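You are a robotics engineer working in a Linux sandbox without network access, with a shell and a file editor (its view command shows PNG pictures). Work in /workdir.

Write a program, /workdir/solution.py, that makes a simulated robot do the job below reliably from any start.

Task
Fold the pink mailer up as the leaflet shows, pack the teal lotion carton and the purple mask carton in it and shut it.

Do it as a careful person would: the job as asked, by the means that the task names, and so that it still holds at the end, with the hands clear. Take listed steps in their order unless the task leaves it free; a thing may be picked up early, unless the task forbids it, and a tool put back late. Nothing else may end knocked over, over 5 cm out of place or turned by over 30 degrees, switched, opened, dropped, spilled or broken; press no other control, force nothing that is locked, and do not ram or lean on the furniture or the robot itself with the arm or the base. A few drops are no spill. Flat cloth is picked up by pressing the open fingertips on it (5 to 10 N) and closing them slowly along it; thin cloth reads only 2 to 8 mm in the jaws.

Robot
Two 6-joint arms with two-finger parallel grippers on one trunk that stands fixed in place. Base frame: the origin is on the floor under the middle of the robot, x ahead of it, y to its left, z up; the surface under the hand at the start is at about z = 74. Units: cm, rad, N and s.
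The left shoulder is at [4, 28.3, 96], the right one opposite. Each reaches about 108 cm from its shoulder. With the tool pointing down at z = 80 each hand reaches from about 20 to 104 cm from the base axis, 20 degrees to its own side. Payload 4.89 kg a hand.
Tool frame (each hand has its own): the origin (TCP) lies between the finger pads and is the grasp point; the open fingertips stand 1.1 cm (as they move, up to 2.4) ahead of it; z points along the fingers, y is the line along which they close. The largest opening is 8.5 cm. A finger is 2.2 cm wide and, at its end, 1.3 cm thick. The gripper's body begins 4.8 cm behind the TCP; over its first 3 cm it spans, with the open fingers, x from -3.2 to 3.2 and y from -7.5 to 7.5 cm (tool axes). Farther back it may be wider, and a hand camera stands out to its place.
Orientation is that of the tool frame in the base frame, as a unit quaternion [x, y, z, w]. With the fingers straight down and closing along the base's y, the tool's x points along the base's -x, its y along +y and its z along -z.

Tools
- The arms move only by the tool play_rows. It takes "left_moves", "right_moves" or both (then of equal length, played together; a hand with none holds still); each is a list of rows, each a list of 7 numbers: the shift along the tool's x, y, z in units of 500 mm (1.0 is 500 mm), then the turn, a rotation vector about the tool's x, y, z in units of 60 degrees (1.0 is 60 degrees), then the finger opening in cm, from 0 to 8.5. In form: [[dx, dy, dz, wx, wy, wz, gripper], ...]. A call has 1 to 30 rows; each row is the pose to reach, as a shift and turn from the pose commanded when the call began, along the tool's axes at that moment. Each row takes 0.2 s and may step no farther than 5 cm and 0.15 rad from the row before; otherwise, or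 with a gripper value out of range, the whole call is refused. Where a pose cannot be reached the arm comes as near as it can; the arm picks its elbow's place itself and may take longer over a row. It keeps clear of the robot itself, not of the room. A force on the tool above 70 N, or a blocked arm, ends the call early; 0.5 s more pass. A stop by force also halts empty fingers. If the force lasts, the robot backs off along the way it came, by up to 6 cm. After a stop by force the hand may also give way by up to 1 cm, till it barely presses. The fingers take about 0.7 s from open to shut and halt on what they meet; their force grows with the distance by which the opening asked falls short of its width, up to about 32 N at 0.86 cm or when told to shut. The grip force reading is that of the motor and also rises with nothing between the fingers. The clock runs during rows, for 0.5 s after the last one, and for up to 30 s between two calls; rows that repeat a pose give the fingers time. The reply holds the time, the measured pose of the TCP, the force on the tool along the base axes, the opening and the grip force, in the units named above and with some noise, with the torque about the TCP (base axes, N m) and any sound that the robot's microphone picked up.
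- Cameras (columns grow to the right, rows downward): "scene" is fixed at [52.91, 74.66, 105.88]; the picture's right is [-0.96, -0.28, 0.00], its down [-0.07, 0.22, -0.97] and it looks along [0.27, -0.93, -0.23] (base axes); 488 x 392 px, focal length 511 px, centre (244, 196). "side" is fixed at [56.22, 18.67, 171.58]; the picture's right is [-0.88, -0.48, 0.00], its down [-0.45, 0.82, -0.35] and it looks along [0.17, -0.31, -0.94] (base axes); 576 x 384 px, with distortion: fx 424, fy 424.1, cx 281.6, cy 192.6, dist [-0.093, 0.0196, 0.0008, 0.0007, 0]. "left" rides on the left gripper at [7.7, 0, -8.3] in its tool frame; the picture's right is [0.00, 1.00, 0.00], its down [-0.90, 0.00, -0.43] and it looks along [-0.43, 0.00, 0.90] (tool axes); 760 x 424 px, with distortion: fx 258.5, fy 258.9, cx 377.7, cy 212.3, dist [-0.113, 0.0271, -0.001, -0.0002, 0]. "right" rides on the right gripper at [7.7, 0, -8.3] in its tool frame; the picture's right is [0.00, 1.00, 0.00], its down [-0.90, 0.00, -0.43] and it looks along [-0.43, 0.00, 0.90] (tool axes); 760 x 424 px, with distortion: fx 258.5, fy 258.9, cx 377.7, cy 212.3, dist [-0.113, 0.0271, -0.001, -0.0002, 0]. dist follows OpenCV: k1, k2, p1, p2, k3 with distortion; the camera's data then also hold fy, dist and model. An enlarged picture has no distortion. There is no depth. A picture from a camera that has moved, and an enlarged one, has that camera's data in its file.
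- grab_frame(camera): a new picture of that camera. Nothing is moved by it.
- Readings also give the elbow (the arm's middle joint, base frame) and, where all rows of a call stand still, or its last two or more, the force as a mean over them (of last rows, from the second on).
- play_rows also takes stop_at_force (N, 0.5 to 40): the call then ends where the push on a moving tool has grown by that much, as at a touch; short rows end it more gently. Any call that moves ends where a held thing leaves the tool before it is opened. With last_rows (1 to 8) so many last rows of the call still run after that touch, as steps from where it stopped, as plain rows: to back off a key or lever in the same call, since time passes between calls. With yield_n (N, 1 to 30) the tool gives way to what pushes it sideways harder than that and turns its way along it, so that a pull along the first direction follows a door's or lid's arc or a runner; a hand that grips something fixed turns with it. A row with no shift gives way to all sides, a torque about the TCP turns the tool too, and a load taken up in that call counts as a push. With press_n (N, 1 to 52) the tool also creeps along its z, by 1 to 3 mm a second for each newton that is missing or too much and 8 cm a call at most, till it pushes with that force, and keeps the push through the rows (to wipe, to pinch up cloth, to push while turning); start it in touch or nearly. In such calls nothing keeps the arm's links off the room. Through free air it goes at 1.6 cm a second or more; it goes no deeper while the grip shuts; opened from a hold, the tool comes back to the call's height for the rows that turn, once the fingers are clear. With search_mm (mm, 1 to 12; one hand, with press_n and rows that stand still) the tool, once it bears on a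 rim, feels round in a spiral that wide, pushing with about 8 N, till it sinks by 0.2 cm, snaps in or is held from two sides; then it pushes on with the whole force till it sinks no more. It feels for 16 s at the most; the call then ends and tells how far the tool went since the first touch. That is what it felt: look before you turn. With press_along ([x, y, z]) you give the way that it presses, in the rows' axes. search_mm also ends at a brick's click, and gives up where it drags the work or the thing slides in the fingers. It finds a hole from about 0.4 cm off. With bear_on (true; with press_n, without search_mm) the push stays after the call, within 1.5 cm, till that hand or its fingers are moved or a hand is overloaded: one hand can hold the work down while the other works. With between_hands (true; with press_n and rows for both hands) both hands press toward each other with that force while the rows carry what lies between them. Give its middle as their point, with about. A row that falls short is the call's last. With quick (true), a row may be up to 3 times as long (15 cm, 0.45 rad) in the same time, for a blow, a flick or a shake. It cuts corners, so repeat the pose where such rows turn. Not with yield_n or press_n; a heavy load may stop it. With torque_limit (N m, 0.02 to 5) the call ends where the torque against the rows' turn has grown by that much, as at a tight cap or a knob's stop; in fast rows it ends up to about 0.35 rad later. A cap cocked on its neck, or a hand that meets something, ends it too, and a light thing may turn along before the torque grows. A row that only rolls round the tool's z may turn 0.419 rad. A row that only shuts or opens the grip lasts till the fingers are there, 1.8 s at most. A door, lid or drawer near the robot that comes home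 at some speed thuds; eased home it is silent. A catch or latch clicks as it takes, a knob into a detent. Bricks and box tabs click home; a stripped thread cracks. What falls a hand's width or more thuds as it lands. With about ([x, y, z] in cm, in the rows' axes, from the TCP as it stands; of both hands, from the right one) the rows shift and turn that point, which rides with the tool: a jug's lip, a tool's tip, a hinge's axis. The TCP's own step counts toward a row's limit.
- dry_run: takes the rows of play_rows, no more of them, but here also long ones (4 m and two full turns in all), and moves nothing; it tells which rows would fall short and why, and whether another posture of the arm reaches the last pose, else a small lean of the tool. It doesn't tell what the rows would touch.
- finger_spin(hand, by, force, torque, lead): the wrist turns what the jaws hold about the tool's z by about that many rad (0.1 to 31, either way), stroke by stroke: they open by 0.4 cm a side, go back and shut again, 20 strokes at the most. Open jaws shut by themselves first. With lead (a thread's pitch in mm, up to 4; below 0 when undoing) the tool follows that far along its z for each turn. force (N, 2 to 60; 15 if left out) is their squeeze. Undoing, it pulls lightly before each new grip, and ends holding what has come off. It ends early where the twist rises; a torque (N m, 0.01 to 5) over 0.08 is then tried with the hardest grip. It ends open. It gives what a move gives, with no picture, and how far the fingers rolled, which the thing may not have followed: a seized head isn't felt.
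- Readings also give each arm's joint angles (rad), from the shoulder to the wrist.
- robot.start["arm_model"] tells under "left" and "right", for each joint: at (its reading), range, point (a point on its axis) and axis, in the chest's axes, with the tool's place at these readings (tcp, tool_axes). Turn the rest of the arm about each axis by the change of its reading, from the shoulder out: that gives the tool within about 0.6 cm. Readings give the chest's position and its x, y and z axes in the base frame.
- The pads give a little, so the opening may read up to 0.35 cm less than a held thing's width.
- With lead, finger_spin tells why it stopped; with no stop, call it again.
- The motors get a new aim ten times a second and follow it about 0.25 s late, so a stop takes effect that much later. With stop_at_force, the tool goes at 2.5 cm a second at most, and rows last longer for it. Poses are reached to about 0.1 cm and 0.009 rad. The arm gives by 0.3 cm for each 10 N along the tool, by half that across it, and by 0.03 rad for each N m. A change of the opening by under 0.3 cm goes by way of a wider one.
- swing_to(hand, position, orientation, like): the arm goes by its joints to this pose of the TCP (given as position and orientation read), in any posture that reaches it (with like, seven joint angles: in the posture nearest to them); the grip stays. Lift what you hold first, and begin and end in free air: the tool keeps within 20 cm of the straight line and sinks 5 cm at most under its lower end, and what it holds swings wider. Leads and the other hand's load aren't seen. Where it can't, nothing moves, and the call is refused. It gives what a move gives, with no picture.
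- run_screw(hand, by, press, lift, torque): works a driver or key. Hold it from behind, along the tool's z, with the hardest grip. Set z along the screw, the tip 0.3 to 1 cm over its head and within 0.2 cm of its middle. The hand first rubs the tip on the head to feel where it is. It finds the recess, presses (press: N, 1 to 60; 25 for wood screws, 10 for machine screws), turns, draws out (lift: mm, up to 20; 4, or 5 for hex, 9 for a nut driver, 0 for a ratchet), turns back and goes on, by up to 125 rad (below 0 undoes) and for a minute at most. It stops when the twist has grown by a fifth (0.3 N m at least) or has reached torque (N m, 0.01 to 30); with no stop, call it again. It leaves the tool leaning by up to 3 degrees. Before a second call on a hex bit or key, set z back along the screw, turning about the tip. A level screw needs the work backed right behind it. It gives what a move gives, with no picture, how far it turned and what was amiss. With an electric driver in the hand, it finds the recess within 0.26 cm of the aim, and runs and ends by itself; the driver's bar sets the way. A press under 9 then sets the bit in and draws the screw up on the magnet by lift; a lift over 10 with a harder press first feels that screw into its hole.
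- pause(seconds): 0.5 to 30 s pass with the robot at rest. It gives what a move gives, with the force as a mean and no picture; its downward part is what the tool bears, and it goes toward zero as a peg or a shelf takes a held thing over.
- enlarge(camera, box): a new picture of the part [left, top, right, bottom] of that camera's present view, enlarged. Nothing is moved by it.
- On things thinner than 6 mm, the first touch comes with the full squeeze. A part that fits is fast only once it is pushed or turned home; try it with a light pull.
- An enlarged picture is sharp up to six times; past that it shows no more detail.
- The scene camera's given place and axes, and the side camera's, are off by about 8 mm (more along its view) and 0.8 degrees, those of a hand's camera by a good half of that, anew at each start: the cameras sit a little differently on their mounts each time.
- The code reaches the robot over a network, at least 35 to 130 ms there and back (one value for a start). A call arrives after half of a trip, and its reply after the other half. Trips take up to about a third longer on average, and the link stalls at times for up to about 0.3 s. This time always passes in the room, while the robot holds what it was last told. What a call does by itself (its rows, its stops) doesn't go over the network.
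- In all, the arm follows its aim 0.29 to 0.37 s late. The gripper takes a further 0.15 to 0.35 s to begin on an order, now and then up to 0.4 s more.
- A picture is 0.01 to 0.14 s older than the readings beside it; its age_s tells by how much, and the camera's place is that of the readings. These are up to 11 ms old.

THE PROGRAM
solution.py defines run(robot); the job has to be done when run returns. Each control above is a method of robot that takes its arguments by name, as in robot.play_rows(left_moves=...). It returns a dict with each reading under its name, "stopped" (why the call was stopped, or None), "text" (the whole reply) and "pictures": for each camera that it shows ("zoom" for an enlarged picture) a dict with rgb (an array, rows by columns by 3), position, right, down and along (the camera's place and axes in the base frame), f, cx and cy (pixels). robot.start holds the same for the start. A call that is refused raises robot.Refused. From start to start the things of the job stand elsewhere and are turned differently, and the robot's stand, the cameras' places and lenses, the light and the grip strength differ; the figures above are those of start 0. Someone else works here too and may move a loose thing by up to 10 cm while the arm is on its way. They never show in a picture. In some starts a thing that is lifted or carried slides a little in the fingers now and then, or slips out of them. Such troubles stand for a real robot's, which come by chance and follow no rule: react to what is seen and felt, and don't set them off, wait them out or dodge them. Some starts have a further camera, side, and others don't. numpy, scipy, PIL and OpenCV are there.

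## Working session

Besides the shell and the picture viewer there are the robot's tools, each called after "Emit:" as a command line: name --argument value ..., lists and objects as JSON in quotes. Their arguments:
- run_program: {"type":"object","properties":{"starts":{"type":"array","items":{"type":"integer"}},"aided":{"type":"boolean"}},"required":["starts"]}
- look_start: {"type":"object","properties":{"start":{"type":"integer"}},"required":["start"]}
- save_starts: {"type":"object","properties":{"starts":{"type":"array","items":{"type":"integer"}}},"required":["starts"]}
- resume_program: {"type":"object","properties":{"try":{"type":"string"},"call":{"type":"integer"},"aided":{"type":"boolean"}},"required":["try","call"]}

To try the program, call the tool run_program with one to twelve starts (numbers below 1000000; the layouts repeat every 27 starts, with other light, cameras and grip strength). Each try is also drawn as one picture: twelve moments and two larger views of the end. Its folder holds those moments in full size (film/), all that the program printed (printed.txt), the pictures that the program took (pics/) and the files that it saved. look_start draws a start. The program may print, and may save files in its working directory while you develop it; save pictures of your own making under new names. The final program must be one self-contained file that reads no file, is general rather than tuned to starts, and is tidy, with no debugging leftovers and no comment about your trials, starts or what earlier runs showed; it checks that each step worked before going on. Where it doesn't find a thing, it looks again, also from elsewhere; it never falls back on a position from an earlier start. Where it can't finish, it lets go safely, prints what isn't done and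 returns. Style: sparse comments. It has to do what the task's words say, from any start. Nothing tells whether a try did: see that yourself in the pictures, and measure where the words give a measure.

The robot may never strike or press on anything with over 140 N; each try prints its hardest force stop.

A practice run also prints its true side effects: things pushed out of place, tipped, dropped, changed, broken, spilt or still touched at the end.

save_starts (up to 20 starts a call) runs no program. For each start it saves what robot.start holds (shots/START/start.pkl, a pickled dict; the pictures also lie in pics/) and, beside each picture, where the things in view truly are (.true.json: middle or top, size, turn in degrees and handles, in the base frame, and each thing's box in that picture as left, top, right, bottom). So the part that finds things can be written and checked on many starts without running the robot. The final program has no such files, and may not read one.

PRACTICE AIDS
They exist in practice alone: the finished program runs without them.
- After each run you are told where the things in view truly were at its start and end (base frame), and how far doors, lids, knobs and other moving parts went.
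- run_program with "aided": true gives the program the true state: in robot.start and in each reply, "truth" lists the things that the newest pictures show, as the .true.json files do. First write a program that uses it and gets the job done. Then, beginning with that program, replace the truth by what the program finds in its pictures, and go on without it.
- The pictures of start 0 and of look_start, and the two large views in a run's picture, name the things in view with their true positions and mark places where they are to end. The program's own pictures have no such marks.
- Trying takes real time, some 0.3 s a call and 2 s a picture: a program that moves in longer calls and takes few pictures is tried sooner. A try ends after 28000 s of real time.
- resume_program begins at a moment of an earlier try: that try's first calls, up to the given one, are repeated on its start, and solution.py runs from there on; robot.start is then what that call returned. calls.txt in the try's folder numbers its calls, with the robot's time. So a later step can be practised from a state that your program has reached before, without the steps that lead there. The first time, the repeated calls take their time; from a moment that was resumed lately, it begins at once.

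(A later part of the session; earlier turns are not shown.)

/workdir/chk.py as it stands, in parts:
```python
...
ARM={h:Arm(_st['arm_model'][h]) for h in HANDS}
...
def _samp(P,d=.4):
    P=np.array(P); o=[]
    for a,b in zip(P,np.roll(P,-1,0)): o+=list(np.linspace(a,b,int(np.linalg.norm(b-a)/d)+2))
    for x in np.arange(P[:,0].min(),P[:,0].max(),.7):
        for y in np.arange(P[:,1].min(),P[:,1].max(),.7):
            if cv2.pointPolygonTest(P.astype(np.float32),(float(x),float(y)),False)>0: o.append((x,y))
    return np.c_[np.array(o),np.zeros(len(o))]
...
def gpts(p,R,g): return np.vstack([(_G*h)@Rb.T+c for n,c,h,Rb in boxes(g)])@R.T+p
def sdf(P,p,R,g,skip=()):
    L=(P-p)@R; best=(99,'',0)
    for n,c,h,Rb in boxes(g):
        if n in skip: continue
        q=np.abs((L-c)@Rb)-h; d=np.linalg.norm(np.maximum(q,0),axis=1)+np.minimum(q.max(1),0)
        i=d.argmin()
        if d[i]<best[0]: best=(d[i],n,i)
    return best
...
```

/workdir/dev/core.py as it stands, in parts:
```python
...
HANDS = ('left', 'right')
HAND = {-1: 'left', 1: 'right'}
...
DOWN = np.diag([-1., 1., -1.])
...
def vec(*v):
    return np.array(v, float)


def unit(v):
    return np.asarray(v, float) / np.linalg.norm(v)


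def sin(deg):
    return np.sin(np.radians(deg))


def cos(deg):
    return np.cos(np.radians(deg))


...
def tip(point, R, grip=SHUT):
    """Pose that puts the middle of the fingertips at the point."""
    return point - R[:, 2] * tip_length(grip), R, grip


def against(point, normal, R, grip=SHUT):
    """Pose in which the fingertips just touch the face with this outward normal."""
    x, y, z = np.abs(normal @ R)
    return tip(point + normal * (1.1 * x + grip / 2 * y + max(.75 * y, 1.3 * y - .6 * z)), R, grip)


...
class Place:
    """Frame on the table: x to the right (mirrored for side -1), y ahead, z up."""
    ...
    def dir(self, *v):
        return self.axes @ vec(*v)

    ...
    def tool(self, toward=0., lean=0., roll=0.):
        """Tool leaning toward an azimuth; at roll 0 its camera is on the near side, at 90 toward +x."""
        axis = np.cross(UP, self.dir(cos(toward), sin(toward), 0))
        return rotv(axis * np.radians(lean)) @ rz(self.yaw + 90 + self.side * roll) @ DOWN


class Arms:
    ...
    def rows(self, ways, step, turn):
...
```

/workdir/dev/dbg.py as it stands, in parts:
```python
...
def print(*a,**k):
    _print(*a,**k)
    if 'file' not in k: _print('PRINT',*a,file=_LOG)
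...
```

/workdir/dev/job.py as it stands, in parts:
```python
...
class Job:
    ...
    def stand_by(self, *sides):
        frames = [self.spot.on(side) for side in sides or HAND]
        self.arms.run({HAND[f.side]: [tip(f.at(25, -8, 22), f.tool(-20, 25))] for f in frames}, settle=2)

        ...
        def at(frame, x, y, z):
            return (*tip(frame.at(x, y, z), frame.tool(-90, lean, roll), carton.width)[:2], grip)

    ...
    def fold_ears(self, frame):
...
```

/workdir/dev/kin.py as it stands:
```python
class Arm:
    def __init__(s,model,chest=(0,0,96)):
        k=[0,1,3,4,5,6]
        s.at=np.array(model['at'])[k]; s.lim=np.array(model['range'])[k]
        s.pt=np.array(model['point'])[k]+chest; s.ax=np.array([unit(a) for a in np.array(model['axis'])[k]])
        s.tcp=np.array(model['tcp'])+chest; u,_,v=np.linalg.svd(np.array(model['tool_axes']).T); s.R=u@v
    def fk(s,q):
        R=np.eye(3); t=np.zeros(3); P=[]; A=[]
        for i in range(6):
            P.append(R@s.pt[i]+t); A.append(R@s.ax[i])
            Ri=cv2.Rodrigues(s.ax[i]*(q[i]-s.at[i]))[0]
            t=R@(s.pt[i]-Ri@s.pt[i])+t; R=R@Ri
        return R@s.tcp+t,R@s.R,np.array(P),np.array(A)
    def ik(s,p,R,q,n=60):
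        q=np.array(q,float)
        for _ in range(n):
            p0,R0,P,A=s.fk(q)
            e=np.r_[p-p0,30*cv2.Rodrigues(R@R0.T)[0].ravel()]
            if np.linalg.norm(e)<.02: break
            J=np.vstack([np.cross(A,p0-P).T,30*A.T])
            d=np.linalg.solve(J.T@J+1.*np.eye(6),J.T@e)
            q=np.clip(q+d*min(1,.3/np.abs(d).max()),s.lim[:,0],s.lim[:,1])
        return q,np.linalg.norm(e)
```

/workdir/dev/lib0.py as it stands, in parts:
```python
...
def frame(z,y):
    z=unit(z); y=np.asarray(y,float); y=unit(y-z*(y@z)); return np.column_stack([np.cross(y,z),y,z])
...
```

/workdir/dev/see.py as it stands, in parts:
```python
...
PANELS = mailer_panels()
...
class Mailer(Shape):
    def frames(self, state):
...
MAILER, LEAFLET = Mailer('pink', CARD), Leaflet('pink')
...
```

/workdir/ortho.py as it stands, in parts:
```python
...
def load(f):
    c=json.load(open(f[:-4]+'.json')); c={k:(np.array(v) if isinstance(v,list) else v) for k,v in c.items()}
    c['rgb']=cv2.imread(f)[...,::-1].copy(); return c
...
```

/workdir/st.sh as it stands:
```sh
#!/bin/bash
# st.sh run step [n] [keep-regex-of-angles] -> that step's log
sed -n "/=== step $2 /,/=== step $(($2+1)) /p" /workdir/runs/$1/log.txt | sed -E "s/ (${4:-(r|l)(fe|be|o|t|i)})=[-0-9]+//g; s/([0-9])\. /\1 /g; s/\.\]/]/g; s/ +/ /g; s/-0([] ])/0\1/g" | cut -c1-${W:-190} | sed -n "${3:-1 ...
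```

```bash
cd /workdir; ./st.sh 046_start2 6 1,36 'l(fe|be|o|t|i|w)' | cut -c1-170; ./st.sh 046_start15 6 1,36 'l(fe|be|o|t|i|w)' | cut -c1-170
```

```text
=== step 6 lock the right side wall after call 164
#165 t402 hold_front:1015 l[68.7 7.1 82.1] lF[0 0 0]g4.48 rF[ 1 0 0]g0.01 | [73.4, 0.4, 74.1] -96 t0 F=86 B=86 L=10 rfe=101 rbe=84 
#166 t405 hold_front:1016 l[68.6 4.8 77.8] lF[0 1 0]g4.48 rF[0 0 0]g0.01 | [73.4, 0.4, 74.1] -96 t0 F=86 B=86 L=10 rfe=101 rbe=84 
#167 t407 pinch:1005 l[68.6 4.8 77.8] lF[ 0 0 0]g0.32 rF[0 0 0]g0.01 | [73.5, 0.4, 74.2] -96 t0 F=87 B=86 L=10 rfe=101 rbe=84 
#168 t409 hold_front:1018 l[68.6 4.8 77.8] lF[-4 0 13]g0.32 rF[0 0 0]g0.01 | [73.6, 0.4, 74.2] -96 t0 F=87 B=86 L=10 rfe=101 rbe=84 
 SEE True n1 q[0.84] 0.2s [73.80 0.57] -95.7 F=86 B=89 L=6 rfe=85 rbe=85 rw=1 
 TRUE [73.6, 0.4, 74.2] -96 t0 F=87 B=86 L=10 rfe=101 rbe=84 rt=1 ri=1 rw=40
#170 t414 nudge_ears:1134 r[ 72.5 -12.5 77.9] lF[-2 -1 14]g0.32 rF[-1 0 5]g1.52 | [73.6, 0.4, 74.1] -96 t0 F=87 rfe=101 rbe=84 rt=1 ri=1 rw=42 
#171 t416 nudge_ears:1135 r[72.8 -8.7 78 ] lF[0 0 14]g0.31 rF[-6 -2 9]g1.52 | [73.8, 0.5, 74.1] -95 t0 F=87 rfe=111 rbe=108 rt=1 ri=1 rw=91 
#172 t418 nudge_ears:1136 r[ 72.5 -10.6 77.9] lF[0 0 14]g0.31 rF[-2 0 4]g1.52 | [73.8, 0.5, 74.1] -95 t0 F=87 rfe=101 rbe=85 rt=1 ri=1 rw=69 
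#173 t419 nudge_ears:1137 r[ 72.1 -15.5 81.6] lF[-2 2 15]g0.31 rF[ 1 -1 -1]g1.52 | [73.8, 0.5, 74.2] -95 t0 F=87 rfe=101 rbe=85 rt=1 ri=1 rw=51 
#174 t424 roll_side:1165 r[ 70 -26 77.3] lF[ 0 0 14]g0.31 rF[ 0 0 0]g0.00 | [73.8, 0.5, 74.2] -95 t0 F=87 B=82 L=10 rfe=101 rt=1 ri=1 
#175 t425 roll_side:1166 l[68.9 5.5 78.2] lF[-2 -3 8]g0.31 rF[1 0 0]g0.00 | [73.9, 0.7, 75.1] -95 t7 F=87 B=82 L=10 rfe=101 rt=1 ri=1 
#176 t426 roll_side:1167 r[ 70.6 -20.5 77.1] lF[-1 -2 8]g0.31 rF[ 0 0 -1]g0.00 | [73.9, 0.7, 75.2] -95 t7 F=87 B=82 L=10 rfe=101 ro=4 rt=2 ri=2 
#177 t428 roll_side:1168 l[68.8 4.9 77.7] lF[-2 5 13]g0.31 rF[ 0 0 -1]g0.00 | [73.8, 0.5, 74.2] -95 t0 F=87 B=82 rfe=101 rbe=85 ro=13 rt=8 ri=7 
#178 t430 roll_side:1169 l[68.8 4.9 77.7] lF[-1 3 16]g0.31 rF[ 0 -1 -1]g0.00 | [73.8, 0.5, 74.2] -95 t0 F=87 B=82 rfe=101 rbe=85 ro=13 rt=8 ri=7 
#179 t434 roll_side:1170 r[ 71.5 -12.3 84 ] lF[-1 2 18]g0.28 rF[ 1 -2 1]g5.50 | [73.8, 0.5, 74.2] -95 t0 F=87 rfe=101 rbe=90 ro=90 rt=3 ri=1 rw=87 
#180 t437 roll_side:1172 r[71.9 -8.5 83.8] lF[ 0 2 16]g0.33 rF[ 0 -4 3]g6.01 | [73.8, 0.5, 74.2] -95 t0 F=87 rfe=101 rbe=93 ro=91 rt=13 ri=10 rw=138 
#181 t440 roll_side:1172 r[72.1 -6.9 81.3] lF[-1 2 16]g0.28 rF[ 3 -2 13]g5.93 | [73.8, 0.5, 74.1] -95 t0 F=86 rfe=102 rbe=94 ro=91 rt=35 ri=12 rw=160 
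#182 t442 roll_side:1172 r[72 -6.9 79 ] lF[0 2 16]g0.35 rF[0 2 6]g5.64 | [73.8, 0.5, 74.1] -95 t0 F=87 rfe=101 rbe=88 ro=85 rt=88 ri=11 rw=90 
#183 t444 roll_side:1172 r[72 -7 78.9] lF[-1 1 16]g0.35 rF[0 -1 4]g5.37 | [73.8, 0.5, 74.2] -95 t0 F=87 rfe=101 rbe=88 ro=85 rt=88 ri=10 rw=101 STOP stopped in row 3 (rig
#184 t445 roll_side:1172 r[72 -7.1 79.2] lF[-1 2 15]g0.35 rF[ 1 -1 3]g5.02 | [73.8, 0.5, 74.1] -95 t0 F=87 rfe=101 rbe=88 ro=85 rt=89 ri=9 rw=88 STOP stopped in row 2 (ri
#185 t446 roll_side:1172 r[72 -7.1 79.2] lF[-1 2 16]g0.35 rF[ 1 -1 4]g4.98 | [73.8, 0.5, 74.2] -95 t0 F=87 rfe=101 rbe=88 ro=85 rt=89 ri=10 rw=88 
#186 t447 roll_side:1172 r[72 -7.4 79.5] lF[ 0 2 16]g0.35 rF[-1 2 5]g4.61 | [73.8, 0.5, 74.1] -95 t0 F=87 rfe=101 rbe=88 ro=85 rt=88 ri=13 rw=88 
#187 t448 roll_side:1172 r[71.9 -7.5 79.8] lF[0 1 16]g0.28 rF[0 4 6]g4.16 | [73.8, 0.5, 74.2] -95 t0 F=87 rfe=101 rbe=90 ro=85 rt=89 ri=10 rw=88 STOP stopped in row 3 (ri
#188 t449 roll_side:1172 r[72 -7.6 79.6] lF[ 0 1 15]g0.28 rF[-1 4 8]g4.16 | [73.8, 0.5, 74.1] -95 t0 F=87 rfe=101 rbe=88 ro=84 rt=88 ri=13 rw=88 
#189 t455 roll_side:1173 r[72 -7.7 79.6] lF[ 0 1 16]g0.31 rF[-1 4 8]g4.11 | [73.8, 0.5, 74.1] -95 t0 F=87 rfe=101 rbe=88 ro=84 rt=88 ri=13 rw=88 
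#190 t457 roll_side:1174 r[72.1 -7.6 79.3] lF[ 1 1 16]g0.31 rF[-1 0 6]g4.23 | [73.8, 0.5, 74.1] -95 t0 F=87 rfe=101 rbe=88 ro=84 rt=86 ri=20 rw=87 STOP stopped in row 5 (
#191 t458 roll_side:1174 r[72.1 -7.6 79.3] lF[ 1 1 16]g0.31 rF[-1 1 5]g4.23 | [73.8, 0.5, 74.1] -95 t0 F=87 rfe=101 rbe=89 ro=84 rt=86 ri=19 rw=87 STOP stopped in row 5 (
#192 t460 roll_side:1174 r[72.2 -7.6 79.1] lF[0 0 16]g0.31 rF[-3 -1 4]g4.31 | [73.8, 0.5, 74.1] -95 t0 F=86 rfe=101 rbe=90 ro=85 rt=86 ri=21 rw=87 STOP stopped in row 6 (
#193 t462 roll_side:1174 r[72.1 -7.7 78.9] lF[ 1 1 15]g0.31 rF[-3 3 19]g4.49 | [73.9, 0.5, 74.1] -95 t0 F=86 rfe=100 rbe=88 ro=85 rt=85 ri=24 rw=85 
#194 t469 roll_side:1175 r[72.1 -7.6 79.4] lF[ 0 0 16]g0.31 rF[0 0 3]g4.20 | [73.9, 0.5, 74.1] -95 t0 F=86 rfe=100 rbe=89 ro=85 rt=87 ri=16 rw=85 
#195 t470 roll_side:1176 r[72 -7.9 82.1] lF[ 2 0 14]g0.31 rF[ 0 -2 2]g3.40 | [73.9, 0.5, 74.2] -95 t0 F=87 rfe=100 rbe=89 ro=87 rt=73 ri=11 rw=84 STOP stopped in row 4 (r
#196 t472 roll_side:1176 r[71.8 -7.8 85.8] lF[ 0 0 15]g0.31 rF[ 0 0 0]g3.04 | [73.9, 0.5, 74.2] -95 t0 F=87 rfe=100 rbe=89 ro=90 rt=68 ri=11 rw=84 
#197 t473 let_go:1034 l[68.7 4.8 76.8] lF[0 1 4]g4.49 rF[0 0 0]g3.02 | [73.9, 0.5, 74.1] -96 t0 F=87 rfe=100 rbe=89 ro=90 rt=68 ri=11 rw=84 
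#198 t475 let_go:1035 l[68.6 9.5 84.7] lF[0 0 1]g4.49 rF[ 0 0 0]g3.02 | [73.9, 0.5, 74.1] -96 t0 F=87 L=8 rfe=100 rbe=89 ro=90 rt=68 ri=11 rw=84 
=== step 6 lock the right side wall after call 150
#151 t379 hold_front:1015 l[56.9 8.7 83.1] lF[ 1 -1 0]g4.48 rF[-1 0 0]g0.00 | [62.0, 2.3, 74.1] -93 t0 F=86 B=84 L=9 rfe=78 rbe=86 
#152 t381 hold_front:1016 l[56.8 6.2 78.8] lF[0 0 0]g4.48 rF[1 0 0]g0.00 | [62.0, 2.3, 74.1] -93 t0 F=86 B=84 L=9 rfe=78 rbe=86 
#153 t383 pinch:1005 l[56.8 6.2 78.8] lF[0 0 0]g0.31 rF[0 0 0]g0.00 | [62.1, 2.3, 74.2] -93 t0 F=87 B=84 L=9 rfe=78 rbe=86 
#154 t385 hold_front:1018 l[56.9 6.2 78.7] lF[-3 0 13]g0.28 rF[0 0 0]g0.00 | [62.1, 2.3, 74.1] -92 t0 F=87 B=84 L=9 rfe=78 rbe=86 
 SEE True n1 q[0.85] 0.2s [62.24 2.38] -92.3 F=87 B=87 L=4 T=-2 rfe=85 rbe=86 
 TRUE [62.1, 2.3, 74.2] -92 t0 F=87 B=84 L=9 rfe=78 rbe=86 rt=1 ri=1 rw=33
#156 t390 nudge_ears:1134 r[ 61.5 -10.9 77.6] lF[-4 1 16]g0.28 rF[-1 0 1]g1.56 | [62.1, 2.3, 74.2] -92 t0 F=87 rfe=78 rbe=86 rt=1 ri=1 rw=33 
#157 t393 nudge_ears:1135 r[61.7 -7 77.9] lF[ 1 -1 13]g0.29 rF[-5 -4 6]g1.56 | [62.3, 2.4, 74.1] -91 t0 F=87 rfe=109 rbe=103 rt=1 ri=1 rw=66 
#158 t395 nudge_ears:1136 r[61.7 -9 77.7] lF[-1 0 16]g0.29 rF[0 0 1]g1.56 | [62.3, 2.4, 74.1] -92 t0 F=87 rfe=97 rbe=86 rt=1 ri=1 rw=42 
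#159 t396 nudge_ears:1137 r[ 61.2 -13.8 81.8] lF[-1 0 13]g0.29 rF[0 0 0]g1.56 | [62.2, 2.4, 74.2] -92 t0 F=87 rfe=97 rbe=86 rt=1 ri=1 rw=42 
#160 t400 roll_side:1165 r[ 60 -24.2 77.3] lF[-1 0 13]g0.27 rF[ 0 0 0]g0.01 | [62.2, 2.4, 74.2] -92 t0 F=87 B=82 L=7 rfe=97 rt=1 ri=1 
#161 t402 roll_side:1166 l[57.1 7.3 79.4] lF[0 -1 10]g0.27 rF[-1 0 0]g0.01 | [62.3, 2.7, 75.5] -92 t9 F=87 B=82 L=7 rfe=97 rt=1 ri=1 
#162 t404 roll_side:1167 r[ 60.2 -18.8 77.2] lF[0 -1 9]g0.27 rF[ 0 0 0]g0.01 | [62.3, 2.7, 75.5] -92 t9 F=87 B=82 L=7 rfe=97 rt=1 ri=1 
#163 t405 roll_side:1168 l[57.1 6.5 78.7] lF[0 4 12]g0.27 rF[ 0 0 0]g0.01 | [62.3, 2.6, 74.2] -92 t0 F=87 B=82 rfe=97 rbe=86 ro=13 rt=8 ri=7 
#164 t407 roll_side:1169 l[57 6.5 78.6] lF[-1 3 15]g0.27 rF[0 -1 0]g0.01 | [62.3, 2.6, 74.2] -92 t0 F=87 B=82 rfe=97 rbe=86 ro=13 rt=8 ri=7 
#165 t411 roll_side:1170 r[ 60.7 -10.5 83.8] lF[-1 2 16]g0.27 rF[ 0 -2 1]g5.55 | [62.3, 2.6, 74.2] -92 t0 F=87 rfe=97 rbe=89 ro=90 rt=2 ri=1 rw=84 
#166 t415 roll_side:1172 r[61 -6.8 83.9] lF[-1 2 16]g0.27 rF[0 -4 4]g5.89 | [62.4, 2.6, 74.1] -92 t0 F=87 rfe=97 rbe=92 ro=91 rt=11 ri=9 rw=134 
#167 t418 roll_side:1172 r[61 -5.1 81.4] lF[0 2 16]g0.27 rF[0 -2 16]g5.78 | [62.4, 2.6, 74.1] -92 t0 F=86 rfe=97 rbe=89 ro=90 rt=34 ri=14 rw=158 
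#168 t420 roll_side:1172 r[61 -5.4 79.3] lF[0 3 16]g0.27 rF[ 3 -7 10]g5.62 | [62.4, 2.6, 74.1] -92 t0 F=87 rfe=97 rbe=87 ro=78 rt=31 ri=59 rw=152 
#169 t422 roll_side:1172 r[60.9 -5.5 78.8] lF[0 2 16]g0.27 rF[ 0 -3 7]g4.52 | [62.4, 2.6, 74.1] -92 t0 F=87 rfe=96 rbe=88 ro=84 rt=12 ri=113 rw=99 
#170 t424 roll_side:1172 r[60.9 -5.7 78.8] lF[-1 2 16]g0.27 rF[1 5 2]g4.38 | [62.4, 2.6, 74.2] -92 t0 F=87 rfe=94 rbe=88 ro=84 rt=12 ri=114 rw=107 
#171 t425 roll_side:1172 r[60.8 -5.8 78.9] lF[-1 2 16]g0.27 rF[2 5 4]g4.34 | [62.3, 2.6, 74.2] -92 t0 F=87 rfe=94 rbe=88 ro=83 rt=12 ri=113 rw=106 
#172 t431 roll_side:1173 r[60.8 -5.9 78.9] lF[ 0 1 16]g0.27 rF[1 3 4]g4.30 | [62.3, 2.5, 74.2] -92 t0 F=87 rfe=94 rbe=88 ro=83 rt=12 ri=113 rw=105 
#173 t433 roll_side:1174 r[60.8 -5.9 78.8] lF[0 1 15]g0.27 rF[-4 -3 33]g4.32 | [62.3, 2.5, 74.1] -92 t0 F=87 rfe=94 rbe=88 ro=83 rt=17 ri=109 rw=106 
#174 t440 roll_side:1175 r[60.8 -5.8 78.9] lF[-2 1 17]g0.27 rF[1 1 1]g4.26 | [62.3, 2.5, 74.2] -92 t0 F=87 rfe=94 rbe=88 ro=84 rt=12 ri=115 rw=106 
#175 t442 roll_side:1176 r[60.7 -6.4 81.6] lF[ 1 1 17]g0.27 rF[-2 -1 3]g3.44 | [62.4, 2.5, 74.1] -92 t0 F=87 rfe=94 rbe=87 ro=79 rt=24 ri=88 rw=85 STOP stopped in row 4 (
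#176 t444 roll_side:1176 r[60.9 -6.1 85.7] lF[-1 1 17]g0.27 rF[-1 -1 0]g3.04 | [62.4, 2.5, 74.2] -92 t0 F=87 rfe=94 rbe=87 ro=78 rt=20 ri=84 rw=84 
#177 t446 let_go:1034 l[56.9 6.2 77.9] lF[0 0 3]g4.49 rF[0 0 0]g3.04 | [62.3, 2.5, 74.1] -92 t0 F=87 rfe=94 rbe=87 ro=78 rt=20 ri=84 rw=83 
#178 t447 let_go:1035 l[56.7 10.8 85.7] lF[ 0 0 0]g4.49 rF[ 0 0 0]g3.04 | [62.3, 2.5, 74.1] -92 t0 F=87 L=7 rfe=94 rbe=87 ro=78 rt=20 ri=84 rw=83 
#179 t451 stand_by:680 l[52.3 27.3 97.8] r[ 52.5 -24 97.8] lF[0 0 0]g0.00 rF[0 -1 0]g0.02 | [62.3, 2.5, 74.1] -92 t0 rfe=94 rbe=87 ro=78 rt=20 ri=84 rw=83 
 SEE True n2 q[0.77, 0.59, 0.75, 0.83, 0.86] 1.1s [62.41 2.43] -91.8 F=86 B=85 L=4 T=-2 rfe=90 rbe=90 ro=82 rt=84 ri=96 
 TRUE [62.3, 2.5, 74.1] -92 t0 F=87 B=84 L=9 rfe=94 rbe=87 ro=78 rt=20 ri=84 rw=83
=== step 7 pack the teal lotion carton after call 181
```

```bash
cd /workdir; for s in 2 15 1; do echo == $s; grep -E '^(#|===|   TRUE)' runs/046_start$s/log.txt | sed -n '/=== step 2/,/=== step 6/p' | awk '{ l=""; for(i=1;i<=NF;i++) if($i ~ /^(B|L|rw|lw)=/) l=l" "$i; if ($1=="===") print; else if (l!=p) print $1,$3,l; p=l }' | tr '\n' ';' | cut -c1-2200; echo; done
```

```text
== 2
=== step 2 fold the front wall up after call 67;#68 carry:983  B=88;#71 carry:988  B=85;#72 carry:988  B=88;#75 stand_by:680 ;#78 fold_wall:1046  B=88;#83 fold_wall:1060  B=87;#87 lift_off:1031  B=86;#88 stand_by:680 ;TRUE 0.1,  B=88;=== step 3 fold the right ears in after call 90;#91 hold_front:1015  B=86;#97 fold_ears:1096  B=69 L=21 rw=83;#98 fold_ears:1096  B=67 L=23 rw=88;#99 fold_ears:1097  B=66 L=23 rw=88;#100 fold_ears:1098  B=81 rw=40;#101 fold_ears:1099  B=82 rw=40;#102 fold_ears:1101  B=82 L=10;#103 fold_ears:1102  B=82 L=10 rw=40;#105 fold_ears:1104  B=81 rw=40;#108 let_go:1035  L=10 rw=40;#109 stand_by:680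  rw=40;TRUE 0.3,  B=86 rw=40;=== step 4 fold the left ears in after call 111;#112 hold_front:1015  B=81 L=10 rw=40;#117 fold_ears:1095  B=81 rw=40;#118 fold_ears:1096  B=83 L=11;#119 fold_ears:1096  B=80 L=11;#121 fold_ears:1098  B=80;#123 fold_ears:1101  B=80 rw=40;#124 fold_ears:1102  B=80;#129 let_go:1035  rw=40;TRUE 0.3,  B=81 L=10 rw=40;=== step 5 lock the left side wall after call 132;#133 hold_front:1015  B=80 L=10 rw=40;#138 right_back_wall:1127  B=93 L=11 lw=5 rw=40;#139 right_back_wall:1128  B=90 L=11 lw=2 rw=40;#140 nudge_ears:1134  B=90 lw=2 rw=40;#141 nudge_ears:1135  B=85 rw=40;#144 roll_side:1165  B=85 L=10 rw=40;#149 roll_side:1170  B=85 rw=40;#150 roll_side:1172  B=85 L=10;#154 roll_side:1172  B=86 L=10;#161 let_go:1035  L=10 rw=40;#162 stand_by:680  rw=40;TRUE 0.4,  B=80 L=10 rw=40;=== step 6 lock the right side wall after call 164;

== 15
=== step 2 fold the front wall up after call 52;#53 carry:983  B=87;#56 carry:988  B=84;#57 carry:988  B=88;#60 stand_by:680 ;#63 fold_wall:1046  B=88;#68 fold_wall:1060  B=86;#73 stand_by:680 ;TRUE 2.0,  B=88;=== step 3 fold the right ears in after call 75;#76 hold_front:1015  B=86;#79 hold_front:1018  B=85;#82 fold_ears:1096  B=71 L=19 rw=69;#83 fold_ears:1096  B=67 L=22 rw=75;#84 fold_ears:1097  B=66 L=22 rw=76;#85 fold_ears:1098  B=81 L=14 rw=31;#86 fold_ears:1099  B=81 rw=33;#87 fold_ears:1101  B=81 L=9;#88 fold_ears:1102  B=81 L=9 rw=33;#90 fold_ears:1104  B=81 rw=33;#93 let_go:1035  L=9 rw=33;#94 stand_by:680  rw=33;TRUE 2.1,  B=85 rw=33;=== step 4 fold the left ears in after call 96;#97 hold_front:1015  B=81 L=9 rw=33;#102 fold_ears:1095  B=81 rw=33;#103 fold_ears:1096  B=83 L=9 lw=1;#104 fold_ears:1096  B=81 L=9 lw=1;#105 fold_ears:1097  B=80 L=9 lw=1;#106 fold_ears:1098  B=79 lw=1;#108 fold_ears:1101  B=79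 rw=33;#109 fold_ears:1102  B=79 lw=1;#114 let_go:1035  lw=1 rw=33;TRUE 2.2,  B=81 L=9 lw=1 rw=33;=== step 5 lock the left side wall after call 117;#118 hold_front:1015  B=79 L=9 rw=33;TRUE 2.3,  B=79 L=9 lw=1 rw=33;#123 right_back_wall:1127  B=92 L=9 lw=2 rw=33;#124 right_back_wall:1128  B=84 L=9 rw=33;#125 nudge_ears:1134  B=84;#129 roll_side:1165  B=84 L=9 rw=33;#132 roll_side:1168  B=84 rw=33;#134 roll_side:1170  B=84;#135 roll_side:1172  B=84 L=9;#147 let_go:1035  L=9 rw=33;#148 stand_by:680  rw=33;TRUE 2.3,  B=79 L=9 rw=33;=== step 6 lock the right side wall after call 150;

== 1
=== step 2 fold the front wall up after call 95;#96 carry:983  B=88;#98 pinch:1005  B=89;#99 carry:988  B=85;#100 carry:988  B=89;#101 carry:990  B=88;#103 stand_by:680 ;#106 fold_wall:1046  B=88;#112 fold_wall:1061  B=87;#116 stand_by:680 ;TRUE 0.2,  B=88;=== step 3 fold the right ears in after call 118;#119 hold_front:1015  B=87;#124 fold_ears:1095  B=86;#125 fold_ears:1096  B=82 L=1 rw=1;#126 fold_ears:1096  B=81 L=1 rw=1;#127 fold_ears:1097  B=80 L=1 rw=1;#128 fold_ears:1098  B=79 rw=1;#130 fold_ears:1101  B=79 L=1;#131 fold_ears:1102  B=79 rw=1;#136 let_go:1035  rw=1;TRUE 0.0,  B=87 rw=1;=== step 4 fold the left ears in after call 139;#140 hold_front:1015  B=79 rw=1;#145 fold_ears:1095  B=78;#146 fold_ears:1096  B=82;#147 fold_ears:1096  B=79;#148 fold_ears:1097  B=75;#157 let_go:1035 ;TRUE 0.0,  B=79;=== step 5 lock the left side wall after call 160;#161 hold_front:1015  B=75;#166 right_back_wall:1127  B=93 L=4 lw=11;#167 right_back_wall:1128  B=88 L=1 lw=1;#168 nudge_ears:1134  B=87 lw=1;#169 nudge_ears:1135  B=86 lw=1;#170 nudge_ears:1136  B=85 lw=1;#172 roll_side:1165  B=84 L=1;#177 roll_side:1170  B=84 lw=1;#178 roll_side:1172  B=84 L=1 lw=1;#181 roll_side:1172  B=85 L=1 lw=1;#188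 let_go:1034  B=85 lw=1;#189 let_go:1035  lw=1;TRUE 0.0,  B=75 lw=1;=== step 6 lock the right side wall after call 192;
```

```bash
cd /workdir; wc -l geo.py chk.py ck2.py; cat geo.py | head -60; head -30 ck2.py; ./st.sh 046_start2 3 1,14 'zz' | cut -c1-170
```

```text
  19 geo.py
 107 chk.py
   8 ck2.py
 134 total
import json,glob,pickle,os,collections
import numpy as np
D=collections.defaultdict(lambda:collections.defaultdict(list))
for s in range(27):
    T={}
    for f in glob.glob(f'shots/{s}/pics/*.true.json'):
        for t in json.load(open(f))['things']: T[t['name']]=t
    m=T['pink mailer']; c=np.array(m['centre']); a=np.radians(m['yaw'])
    R=np.array([[np.cos(a),-np.sin(a),0],[np.sin(a),np.cos(a),0],[0,0,1]])
    if s in (0,13,22,23,17,18): print(s,m,{k[12:]:t.get('now') for k,t in T.items() if 'mailer ' in k})
    for k,t in T.items():
        if 'mailer ' in k:
            for key in('centre','pivot','top'):
                if key in t: D[k][key].append(R.T@(np.array(t[key])-c))
            if 'handles' in t: D[k]['h'].append(R.T@(np.array(t['handles'][0])-c))
            if 'axis' in t: D[k]['axis'].append(R.T@np.array(t['axis']))
            if 'shut_open' in t: D[k]['so'].append(t['shut_open'])
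for k in sorted(D):
    print(k, {a:np.round(np.mean(b,0),2).tolist() for a,b in D[k].items()}, len(list(D[k].values())[0]))
exec(open('/workdir/chk.py').read()); _tip=tip
exec(open('/workdir/dev/core.py').read())
F=Place([0,0,0],0)
def rep(tag,A,pose,touch=(),other=None,c=(70,0),n=3):
    s=''
    if other is not None:
        wl,wr=world(other,c),world(pose,c); ql,el=solve('left',wl); qr,er=solve('right',wr); s=f'hands {between(wl,wr,ql,qr)} ik {el:.1f} {er:.1f}'
    print(tag,clear(A,pose,touch)[:n],s)
=== step 3 fold the right ears in after call 90
#91 t208 hold_front:1015 l[67.9 7.1 81.9] lF[0 1 1]g4.55 rF[-1 0 1]g0.00 | [72.6, 0.1, 74.2] -97 t0 F=90 B=86 rfe=-18 lfe=-18 lbe=-13 
#92 t210 hold_front:1016 l[67.8 4.6 77.5] lF[0 0 0]g4.55 rF[0 0 -1]g0.00 | [72.6, 0.1, 74.2] -97 t0 F=90 B=86 rfe=-18 lfe=-18 rbe=-13 lbe=-13 
#93 t212 pinch:1005 l[67.8 4.6 77.5] lF[0 0 0]g0.26 rF[0 0 0]g0.00 | [72.6, 0.2, 74.2] -97 t0 F=87 B=86 rfe=-18 lfe=-18 rbe=-13 lbe=-13 
#94 t214 hold_front:1018 l[67.8 4.6 77.5] lF[-4 1 13]g0.33 rF[0 0 0]g0.00 | [72.6, 0.1, 74.2] -97 t0 F=87 B=86 rfe=-18 lfe=-18 rbe=-13 lbe=-13 
 SEE True n1 q[0.94] 0.2s [72.83 0.28] -96.7 F=88 B=86 T=-1 rfe=-3 lfe=-19 rbe=-11 lbe=-14 
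 TRUE [72.6, 0.1, 74.2] -97 t0 F=87 B=86 rfe=-18 lfe=-18 rbe=-13 lbe=-13 rt=1
#96 t219 fold_ears:1095 r[ 81.7 -12.8 77.5] lF[-3 0 13]g0.28 rF[0 0 0]g0.00 | [72.7, 0.1, 74.2] -97 t0 F=87 B=86 lfe=-18 rbe=-13 lbe=-13 rt=1 
#97 t226 fold_ears:1096 r[73.8 -6.6 78.3] lF[-2 7 13]g0.29 rF[-1 -4 7]g0.00 | [72.9, 0.6, 74.1] -95 t0 F=87 B=69 L=21 rfe=-18 lfe=-18 rbe=138 rt=1 rw=83 
#98 t227 fold_ears:1096 r[74.2 -6.2 78.3] lF[-2 7 14]g0.29 rF[-2 -3 7]g0.00 | [72.9, 0.6, 74.1] -95 t0 F=87 B=67 L=23 rfe=-18 lfe=-18 rbe=145 rt=1 rw=88 
#99 t233 fold_ears:1097 lF[-1 7 14]g0.29 rF[-2 -3 7]g0.00 | [72.9, 0.6, 74.1] -95 t0 F=87 B=66 L=23 rfe=-18 lfe=-18 rbe=145 rt=1 rw=88 
#100 t236 fold_ears:1098 r[ 73.2 -11.1 78 ] lF[-1 6 13]g0.29 rF[-1 0 2]g0.00 | [72.9, 0.5, 74.1] -95 t0 F=87 B=81 rfe=-18 lfe=-18 rbe=85 lbe=-13 rt=1 rw=40 
#101 t237 fold_ears:1099 r[ 73 -13.4 77.9] lF[-1 5 14]g0.29 rF[ 1 0 1]g0.00 | [72.9, 0.5, 74.2] -96 t0 F=87 B=82 rfe=-18 lfe=-18 rbe=85 lbe=-13 rt=1 rw=40 
#102 t241 fold_ears:1101 r[61.1 -9.3 78.2] lF[-2 3 14]g0.29 rF[ 0 1 0]g0.00 | [72.9, 0.4, 74.2] -96 t0 F=87 B=82 L=10 rfe=-18 lfe=-18 rbe=85 lbe=-13 rt=1 
```

```bash
cd /workdir; cat chk.py; cat mock.py | head -70
```

```text
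exec(open('/workdir/dev/lib0.py').read()); exec(open('/workdir/dev/kin.py').read())
_st=pickle.load(open('/workdir/shots/0/start.pkl','rb'))
ARM={h:Arm(_st['arm_model'][h]) for h in HANDS}
def mir(P): return [(-x,y) for x,y in P]
POLY={'base':[(-8.82,-5.15),(8.82,-5.15),(8.82,5.15),(-8.82,5.15)],
 'front':[(-8.49,-5.15),(8.49,-5.15),(8.49,-11.2),(-8.49,-11.2)],'back':[(-8.49,5.15),(8.49,5.15),(8.49,11.24),(-8.49,11.24)],
 'lid':[(-7.7,11.24),(7.7,11.24),(7.7,21.2),(-7.7,21.2)],'tuck':[(-7.4,21.2),(7.4,21.2),(7.2,25.3),(6.5,26.3),(5.5,26.6),(-5.5,26.6),(-6.5,26.3),(-7.2,25.3)]}
HINGE={'front':('base',(0,-5.15),(-1,0)),'back':('base',(0,5.15),(1,0)),'lid':('back',(0,11.24),(1,0)),'tuck':('lid',(0,21.2),(1,0))}
for s,n in ((1,'R'),(-1,'L')):
    f=(lambda P:P) if s>0 else mir
    POLY['fear'+n]=f([(8.49,-5.45),(12.8,-5.45),(13.05,-5.75),(13.05,-9.5),(10.8,-10.9),(8.49,-11.1)])
    POLY['bear'+n]=f([(8.49,5.45),(12.8,5.45),(13.05,5.75),(13.05,9.5),(10.8,10.9),(8.49,11.1)])
    POLY['out'+n]=f([(8.82,-5.25),(14.92,-5.25),(14.92,5.25),(8.82,5.25)])
    POLY['top'+n]=f([(14.92,-4.92),(15.6,-4.92),(15.6,4.92),(14.92,4.92)])
    POLY['in'+n]=f([(15.6,-4.92),(21.45,-4.65),(21.7,0),(21.45,4.65),(15.6,4.92)])
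    POLY['wing'+n]=f([(7.7,11.4),(9.3,12.1),(10.8,13.2),(12,14.6),(12.6,16),(12.6,18.7),(7.7,20.7)])
    for k,p,x in (('fear','front',8.49),('bear','back',8.49),('out','base',8.82),('top','out'+n,14.92),('in','top'+n,15.6),('wing','lid',7.7)):
        HINGE[k+n]=(p,(s*x,0),(0,-s))
def xf(name,A):
    if name=='base': return np.eye(3),np.array([0,0,.12])
    par,pv,ax=HINGE[name]; R0,t0=xf(par,A); pv=np.array([*pv,0.])
    R=rotv(np.array([*ax,0.])*np.radians(A.get(name,A.get(name[:-1],0))))
    return R0@R,R0@(pv-R@pv)+t0
def _samp(P,d=.4):
    P=np.array(P); o=[]
    for a,b in zip(P,np.roll(P,-1,0)): o+=list(np.linspace(a,b,int(np.linalg.norm(b-a)/d)+2))
    for x in np.arange(P[:,0].min(),P[:,0].max(),.7):
        for y in np.arange(P[:,1].min(),P[:,1].max(),.7):
            if cv2.pointPolygonTest(P.astype(np.float32),(float(x),float(y)),False)>0: o.append((x,y))
    return np.c_[np.array(o),np.zeros(len(o))]
SAMP={k:_samp(v) for k,v in POLY.items()}
def card(A):
    o={}
    for k in POLY: R,t=xf(k,A); o[k]=SAMP[k]@R.T+t
    return o
def boxes(g):
    t=tiplen(g); B=[]
    def add(n,x,y,z,R=np.eye(3)): B.append((n,np.array([sum(x),sum(y),sum(z)])/2,np.abs([x[1]-x[0],y[1]-y[0],z[1]-z[0]])/2,R))
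    for s in (1,-1):
        add('pad',(-1.1,1.1),(s*g/2,s*(g/2+.75)),(t-3.75,t)); add('fing',(-1.1,1.1),(s*(g/2+.6),s*(g/2+1.3)),(t-4.4,t-.6))
        add('knob',(-1.3,1.3),(s*(g/2+.3),s*(g/2+3.1)),(t-5.9,t-4.5))
        a=np.array([0,s*(g/2+.7),t-4.4]); b=np.array([0,s*1.32,-7.7]); B.append(('link',(a+b)/2,np.array([1.75,.62,3.3]),frame(a-b,[0,1,0])))
        add('coup',(-1.9,1.9),(s*5.9,s*7.5),(-9.4,-3.4))
    add('drv',(-.9,.9),(-7,7),(-9.2,-7.4)); add('palm',(-1.9,1.9),(-2.2,2.2),(-7,-4.8)); add('palm',(-1.9,1.9),(-3.7,3.7),(-10,-6.5))
    add('body',(-3.75,3.75),(-2,2),(-21,-10)); add('body',(-2,2),(-3.75,3.75),(-21,-10)); add('body',(-3,3),(-3,3),(-21,-10))
    add('cam',(6.6,9.8),(-1.5,1.5),(-11.6,-8.4)); add('cam',(3.7,7),(-.5,.5),(-12.6,-10.6)); add('box',(-5.4,-3.2),(-1.7,1.7),(-12.1,-8.4))
    return B
_G=np.array([(i,j,k) for i in(-1,0,1) for j in(-1,0,1) for k in(-1,-.5,0,.5,1)],float)
def gpts(p,R,g): return np.vstack([(_G*h)@Rb.T+c for n,c,h,Rb in boxes(g)])@R.T+p
def sdf(P,p,R,g,skip=()):
    L=(P-p)@R; best=(99,'',0)
    for n,c,h,Rb in boxes(g):
        if n in skip: continue
        q=np.abs((L-c)@Rb)-h; d=np.linalg.norm(np.maximum(q,0),axis=1)+np.minimum(q.max(1),0)
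        i=d.argmin()
        if d[i]<best[0]: best=(d[i],n,i)
    return best
def clear(A,pose,touch=(),C=None):
    C=C or card(A); o=[]
    for k,P in C.items():
        d,n,_=sdf(P,*pose,skip=('pad','fing') if k in touch else ()); o.append((round(d-.12,1),n+'-'+k))
    p,R,g=pose
    o.append(min((round(((_G*h)@Rb.T+c).dot(R[2]).min()+p[2],1),n+'-table') for n,c,h,Rb in boxes(g) if n not in('pad','fing')))
    return sorted((float(a),b) for a,b in o)
def world(pose,c,yaw=-90):
    M=rz(yaw); return np.array([c[0],c[1],74.])+M@pose[0],M@pose[1],pose[2]
def solve(h,pose,q=None):
    a=ARM[h]; q=a.at if q is None else q; p0,R0,_,_=a.fk(q); rv=Rot.from_matrix(R0.T@pose[1]).as_rotvec()
    for t in (.25,.5,.75,1): q,e=a.ik(p0+(pose[0]-p0)*t,R0@rotv(rv*t),q,25)
    return q,e
def spheres(h,q):
    p,R,P,A=ARM[h].fk(q); w=p-24.2*R[:,2]; o=[]
    def cap(a,b,r):
        for x in np.linspace(a,b,int(np.linalg.norm(a-b)/2)+2): o.append([*x,r])
    cap(p-20*R[:,2],p-26.5*R[:,2],4.2); cap(w,P[4],4.2); d=unit(P[4]-w); cap(P[4],P[4]+2*d,4.2)
    e=unit(P[3]-P[4]); cap(P[4],P[3]+2*e,4.2); cap(P[3],P[2],4.5)
    return np.array(o)
def between(pl,pr,ql,qr):
    d1=min(sdf(gpts(*pl),*pr)[:2],sdf(gpts(*pr),*pl)[:2]); a,b=spheres('left',ql),spheres('right',qr)
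    d2=(np.linalg.norm(a[:,None,:3]-b[None,:,:3],axis=2)-a[:,None,3]-b[None,:,3]).min()
    return round(float(min(d1[0],d2,sdf(a[:,:3],*pr)[0]-4.2,sdf(b[:,:3],*pl)[0]-4.2)),1)
def draw(scenes,out='/workdir/m.png',k=11):
    rows=[]
    for A,poses in scenes:
        ims=[]
        for ex,ey,o in (([1,0,0],[0,1,0],(24,20)),([1,0,0],[0,0,1],(24,30)),([0,1,0],[0,0,1],(24,30))):
            im=np.full((36*k,48*k,3),255,np.uint8)
            f=lambda P:np.c_[(P@ex+o[0])*k,(o[1]-P@ey)*k].round().astype(np.int32)
            if ey[2]: cv2.line(im,(0,30*k),(48*k,30*k),(0,0,0),1)
            for (p,R,g),col in zip(poses,((200,80,0),(0,140,0),(0,120,200))):
                for n,c,h,Rb in boxes(g): cv2.polylines(im,[cv2.convexHull(f(((_G*h)@Rb.T+c)@R.T+p))],True,col,1)
            for n,P in POLY.items():
                R,t=xf(n,A); cv2.polylines(im,[f(np.c_[np.array(P),np.zeros(len(P))]@R.T+t)],True,(120,0,255),1,cv2.LINE_AA)
            ims.append(im)
        rows.append(np.hstack(ims))
    cv2.imwrite(out,np.vstack(rows))
def lean(az,tilt,roll=0):
    """Tool leaning by tilt toward azimuth az (deg, 0=+x right, -90=robot); roll 0: camera on the upper side."""
    a,t=np.radians([az,tilt]); z=-np.array([np.cos(a)*np.sin(t),np.sin(a)*np.sin(t),np.cos(t)])
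    return frame(z,[-np.sin(a),np.cos(a),0])@rz(roll)
if 0:
    A=dict(front=90,back=78,bearR=100,fearR=80)
    pr=tip(np.array([9,1,2.]),lean(-20,50),0); pl=tip(np.array([-3,-5.15,3.]),lean(180,40),.24)
    print(lean(0,45),lean(180,45))
    print(clear(A,pr,('bearR',))[:4],clear(A,pl,('front',))[:4])
    wl,wr=world(pl,(76,0)),world(pr,(76,0)); ql,el=solve('left',wl); qr,er=solve('right',wr); print(ql,el,qr,er,between(wl,wr,ql,qr))
    draw([(A,[pl,pr])])
"""Kinematic stand-in for the robot: catches Python errors and over-long rows, lists the parking plans."""
import sys,pickle,glob
exec(open('/workdir/vt.py').read()); exec(open('/workdir/dev/job.py').read())
class Mock:
    class Refused(Exception): pass
    def __init__(s,n):
        s.start=pickle.load(open(f'/workdir/shots/{n}/start.pkl','rb')); s.r={k:v for k,v in s.start.items() if k not in('pictures',)}; s.r['stopped']=None; s.t=0
        s.p={h:(vec(*s.r[h+'_position']),Rot.from_quat(s.r[h+'_orientation']).as_matrix()) for h in HANDS}
        s.files=sorted(glob.glob(f'/workdir/runs/031_start{n}/pics/*.png'))[-6:]; s.k=0
    def play_rows(s,**k):
        for h in HANDS:
            if h+'_moves' not in k: continue
            p0,R0=p,R=s.p[h]; assert 1<=len(k[h+'_moves'])<=30
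            for row in k[h+'_moves']:
                q,Q=p0+R0@vec(*row[:3])*50,R0@rotv(vec(*row[3:6])*np.pi/3)
                assert np.linalg.norm(q-p)<5 and np.linalg.norm(turn_between(R,Q))<.15; p,R=q,Q
                assert abs(split(R)[2])<2.5,np.degrees(split(R))
            s.p[h]=p,R; g=row[6]
            s.r.update({h+'_position':list(p),h+'_orientation':list(Rot.from_matrix(R).as_quat()),h+'_opening':{0:.3,4:5,2.4:3.4}.get(round(g,2),g)})
        s.t+=.6+.2*len(k.get('left_moves') or k['right_moves']); return dict(s.r)
    def pause(s,seconds): s.t+=seconds; return dict(s.r)
    def dry_run(s,**k): return {'text':'every row is in reach'}
    def grab_frame(s,camera):
        s.k+=1; return {'pictures':{camera:pic(s.files[(s.k-1)%6])}}
if __name__=='__main__':
    sv=Job.survey
    def survey(j):
        sv(j); print('edge',j.edge,j.spot.origin)
        Job.see_mailer=lambda j,v,o=({},),r=0: j.mailer.update(o[0]) or True
        Job.see_carton=lambda *a: True; Job.look=lambda j,*h:[None]; Job.is_inside=lambda *a:True
    Job.survey=survey; pk=Job.park
    def park(j,c,z): a=fmt(j.cartons[c]); pk(j,c,z); print('park',c.colour,a,'->',fmt(j.cartons[c]))
    Job.park=park; sl=Job.slide
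    def slide(j): sl(j); print('slide',fmt(j.mailer))
    Job.slide=slide
    m=Mock(int(sys.argv[1])); t=time.time(); run(m); print(m.t,time.time()-t)
```

```bash
cd /workdir; cat > clr.py <<'E'
"""Clearances of the gripper model against the mailer along the Job's own paths."""
import pickle
for f in ('core','see','job','kin'): exec(open(f'/workdir/dev/{f}.py').read())
np.set_printoptions(precision=1,suppress=True,linewidth=200)
_st=pickle.load(open('/workdir/shots/0/start.pkl','rb')); ARM={h:Arm(_st['arm_model'][h]) for h in HANDS}
def frame3(z,y):
    z=unit(z); x=unit(np.cross(y,z)); return np.array([x,np.cross(z,x),z]).T
_src=open('/workdir/chk.py').read(); tiplen=tip_length; frame=frame3
exec(_src[_src.index('def _samp'):_src.index('SAMP=')]); exec(_src[_src.index('def boxes'):_src.index('def clear(')]); exec(_src[_src.index('def solve'):_src.index('def draw')])
SAMP={k:_samp(v[3]) for k,v in PANELS.items()}
def card(A): return {k:SAMP[k]@R.T+t for k,(R,t) in MAILER.frames(A).items()}
def clear(C,pose,skip=()):
    o=[]
    for k,P in C.items():
        if any(s in k for s in skip): continue
        d,n,i=sdf(P,*pose); o.append((round(float(d)-.12,1),n+'-'+k))
    return sorted(o)
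class Rec(Arms):
    def __init__(s,aim=None): s.aim=aim or {h:(vec(0,0,40),DOWN,0) for h in HANDS}; s.log=[]; s.last={}
    def pose(s,h): return s.aim[h][:2]
    def opening(s,h): return max(s.aim[h][2],.3)
    def reaches(s,*a): return True
    def wait(s,t): pass
    def move(s,ways,step=3.5,turn=.14,**k):
        import sys; f=sys._getframe(1)
        while not isinstance(f.f_locals.get('self'),Job): f=f.f_back
        for h,r in s.rows(ways,min(step,1),turn).items(): s.log+=[(f.f_lineno,h,p) for p in r]; s.aim[h]=r[-1]
def job():
    j=Job.__new__(Job); j.arms=Rec(); j.top=0; j.spot=Place([0,0,0],0); j.mailer=dict(x=0,y=0,z=0,yaw=0,front=88,back=85); j.stand_by(); j.arms.log=[]; return j
F=Place([0,0,0],0)
def worst(log,A,skip=(),n=2):
    C=card(A); by={}
    for line,h,p in log: by.setdefault(line,[]).append((clear(C,p,skip)[0],p[0].round(1).tolist()))
    return {k:min(v) for k,v in by.items()}
E
cat > c1.py <<'E'
exec(open('clr.py').read())
j=job(); j.fold_ears(F); L=j.arms.log; lines=sorted({l for l,_,_ in L})
for B in (75,82,86,90):
    C=card(dict(front=87,back=B)); print('B',B)
    print([(clear(C,p,('ear','base','outer','top','inner','front'))[0]) for l,h,p in L if l==lines[1]][::2][:12])
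E
python3 c1.py
```

```text
B 75
[(1.2, 'palm-right wing'), (1.2, 'link-right wing'), (1.7, 'link-right wing'), (2.0, 'link-right wing'), (2.2, 'link-right wing'), (2.4, 'palm-right wing'), (2.6, 'pad-back'), (2.6, 'pad-back'), (2.7, 'pad-back'), (2.7, 'pad-back'), (2.8, 'pad-back'), (2.8, 'pad-back')]
B 82
[(1.2, 'box-right wing'), (1.0, 'box-right wing'), (1.5, 'box-right wing'), (1.8, 'box-right wing'), (2.0, 'box-right wing'), (1.8, 'box-right wing'), (1.9, 'box-right wing'), (2.2, 'palm-right wing'), (2.5, 'pad-back'), (2.5, 'pad-back'), (2.5, 'pad-back'), (2.6, 'pad-back')]
B 86
[(1.9, 'box-right wing'), (1.0, 'box-right wing'), (1.4, 'box-right wing'), (1.8, 'box-right wing'), (1.9, 'box-right wing'), (1.5, 'box-right wing'), (1.3, 'box-right wing'), (1.5, 'box-right wing'), (1.7, 'box-right wing'), (1.9, 'box-right wing'), (2.0, 'box-right wing'), (2.1, 'box-right wing')]
B 90
[(2.0, 'coup-right wing'), (1.5, 'box-right wing'), (1.5, 'box-right wing'), (1.8, 'box-right wing'), (1.9, 'box-right wing'), (1.4, 'box-right wing'), (1.1, 'box-right wing'), (0.9, 'box-right wing'), (1.0, 'box-right wing'), (1.0, 'box-right wing'), (1.0, 'box-right wing'), (1.1, 'box-right wing')]
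```

```bash
cd /workdir; cat > c1.py <<'E'
exec(open('clr.py').read())
for s,n in HAND.items(): SAMP[n+' wing']=_samp([(s*7.7,11.45),(s*12.95,11.45),(s*12.95,20.55),(s*7.7,20.55)])
def push(angle,T,radius=3.2,end=1,frame=F):
    normal = frame.dir(sin(angle), end * cos(angle), 0)
    point = frame.at(8.49 + radius * cos(angle), end * (5.3 - radius * sin(angle)), 2.7) + normal * .12
    toward, lean, roll = (np.interp(angle, T[0], v) for v in T[1:])
    return against(point, normal, frame.tool(toward, lean, roll))
hold=tip(F.at(-2.7,-5.15,2.8),F.tool(180,30,-90),.3)
for T in ([[-40, 20, 60, 100, 140],[0, 0, -30, -60, -70], [42, 40, 28, 20, 20], [90, 90, 60, 25, 0]],
          [[-40, 40, 70, 105, 140],[0, 0, -25, -55, -70], [48, 48, 36, 24, 22], [90, 90, 60, 25, 0]],
          [[-40, 45, 75, 110, 145],[0, -5, -25, -55, -70], [50, 48, 38, 26, 22], [90, 85, 60, 25, 0]]):
    print(T)
    for a in (-30,0,20,40,60,80,100,120,140,158):
        p=push(a,T)
        print(a,[clear(card({'front':87,'back':B,'right back ear':a}),p,('back ear',))[0] for B in (78,85,92)],clear(card({'back':85,'right back ear':a}),p,[k for k in PANELS if k!='right back ear'])[0], round(min(sdf(gpts(*hold),*p)[0],sdf(gpts(*p),*hold)[0]),1))
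E
python3 c1.py
```

```text
[[-40, 20, 60, 100, 140], [0, 0, -30, -60, -70], [42, 40, 28, 20, 20], [90, 90, 60, 25, 0]]Traceback (most recent call last):
  File "/workdir/c1.py", line 15, in <module>
    print(a,[clear(card({'front':87,'back':B,'right back ear':a}),p,('back ear',))[0] for B in (78,85,92)],clear(card({'back':85,'right back ear':a}),p,[k for k in PANELS if k!='right back ear'])[0], round(min(sdf(gpts(*hold),*p)[0],sdf(gpts(*p),*hold)[0]),1))
                                                                                                           ~~~~~~~~~~~~~~~~~~~~~~~~~~~~~~~~~~~~~~~~~~~~~~~~~~~~~~~~~~~~~~~~~~~~~~~~~~~~~~~~~~~~~~~~^^^
IndexError: list index out of range
```

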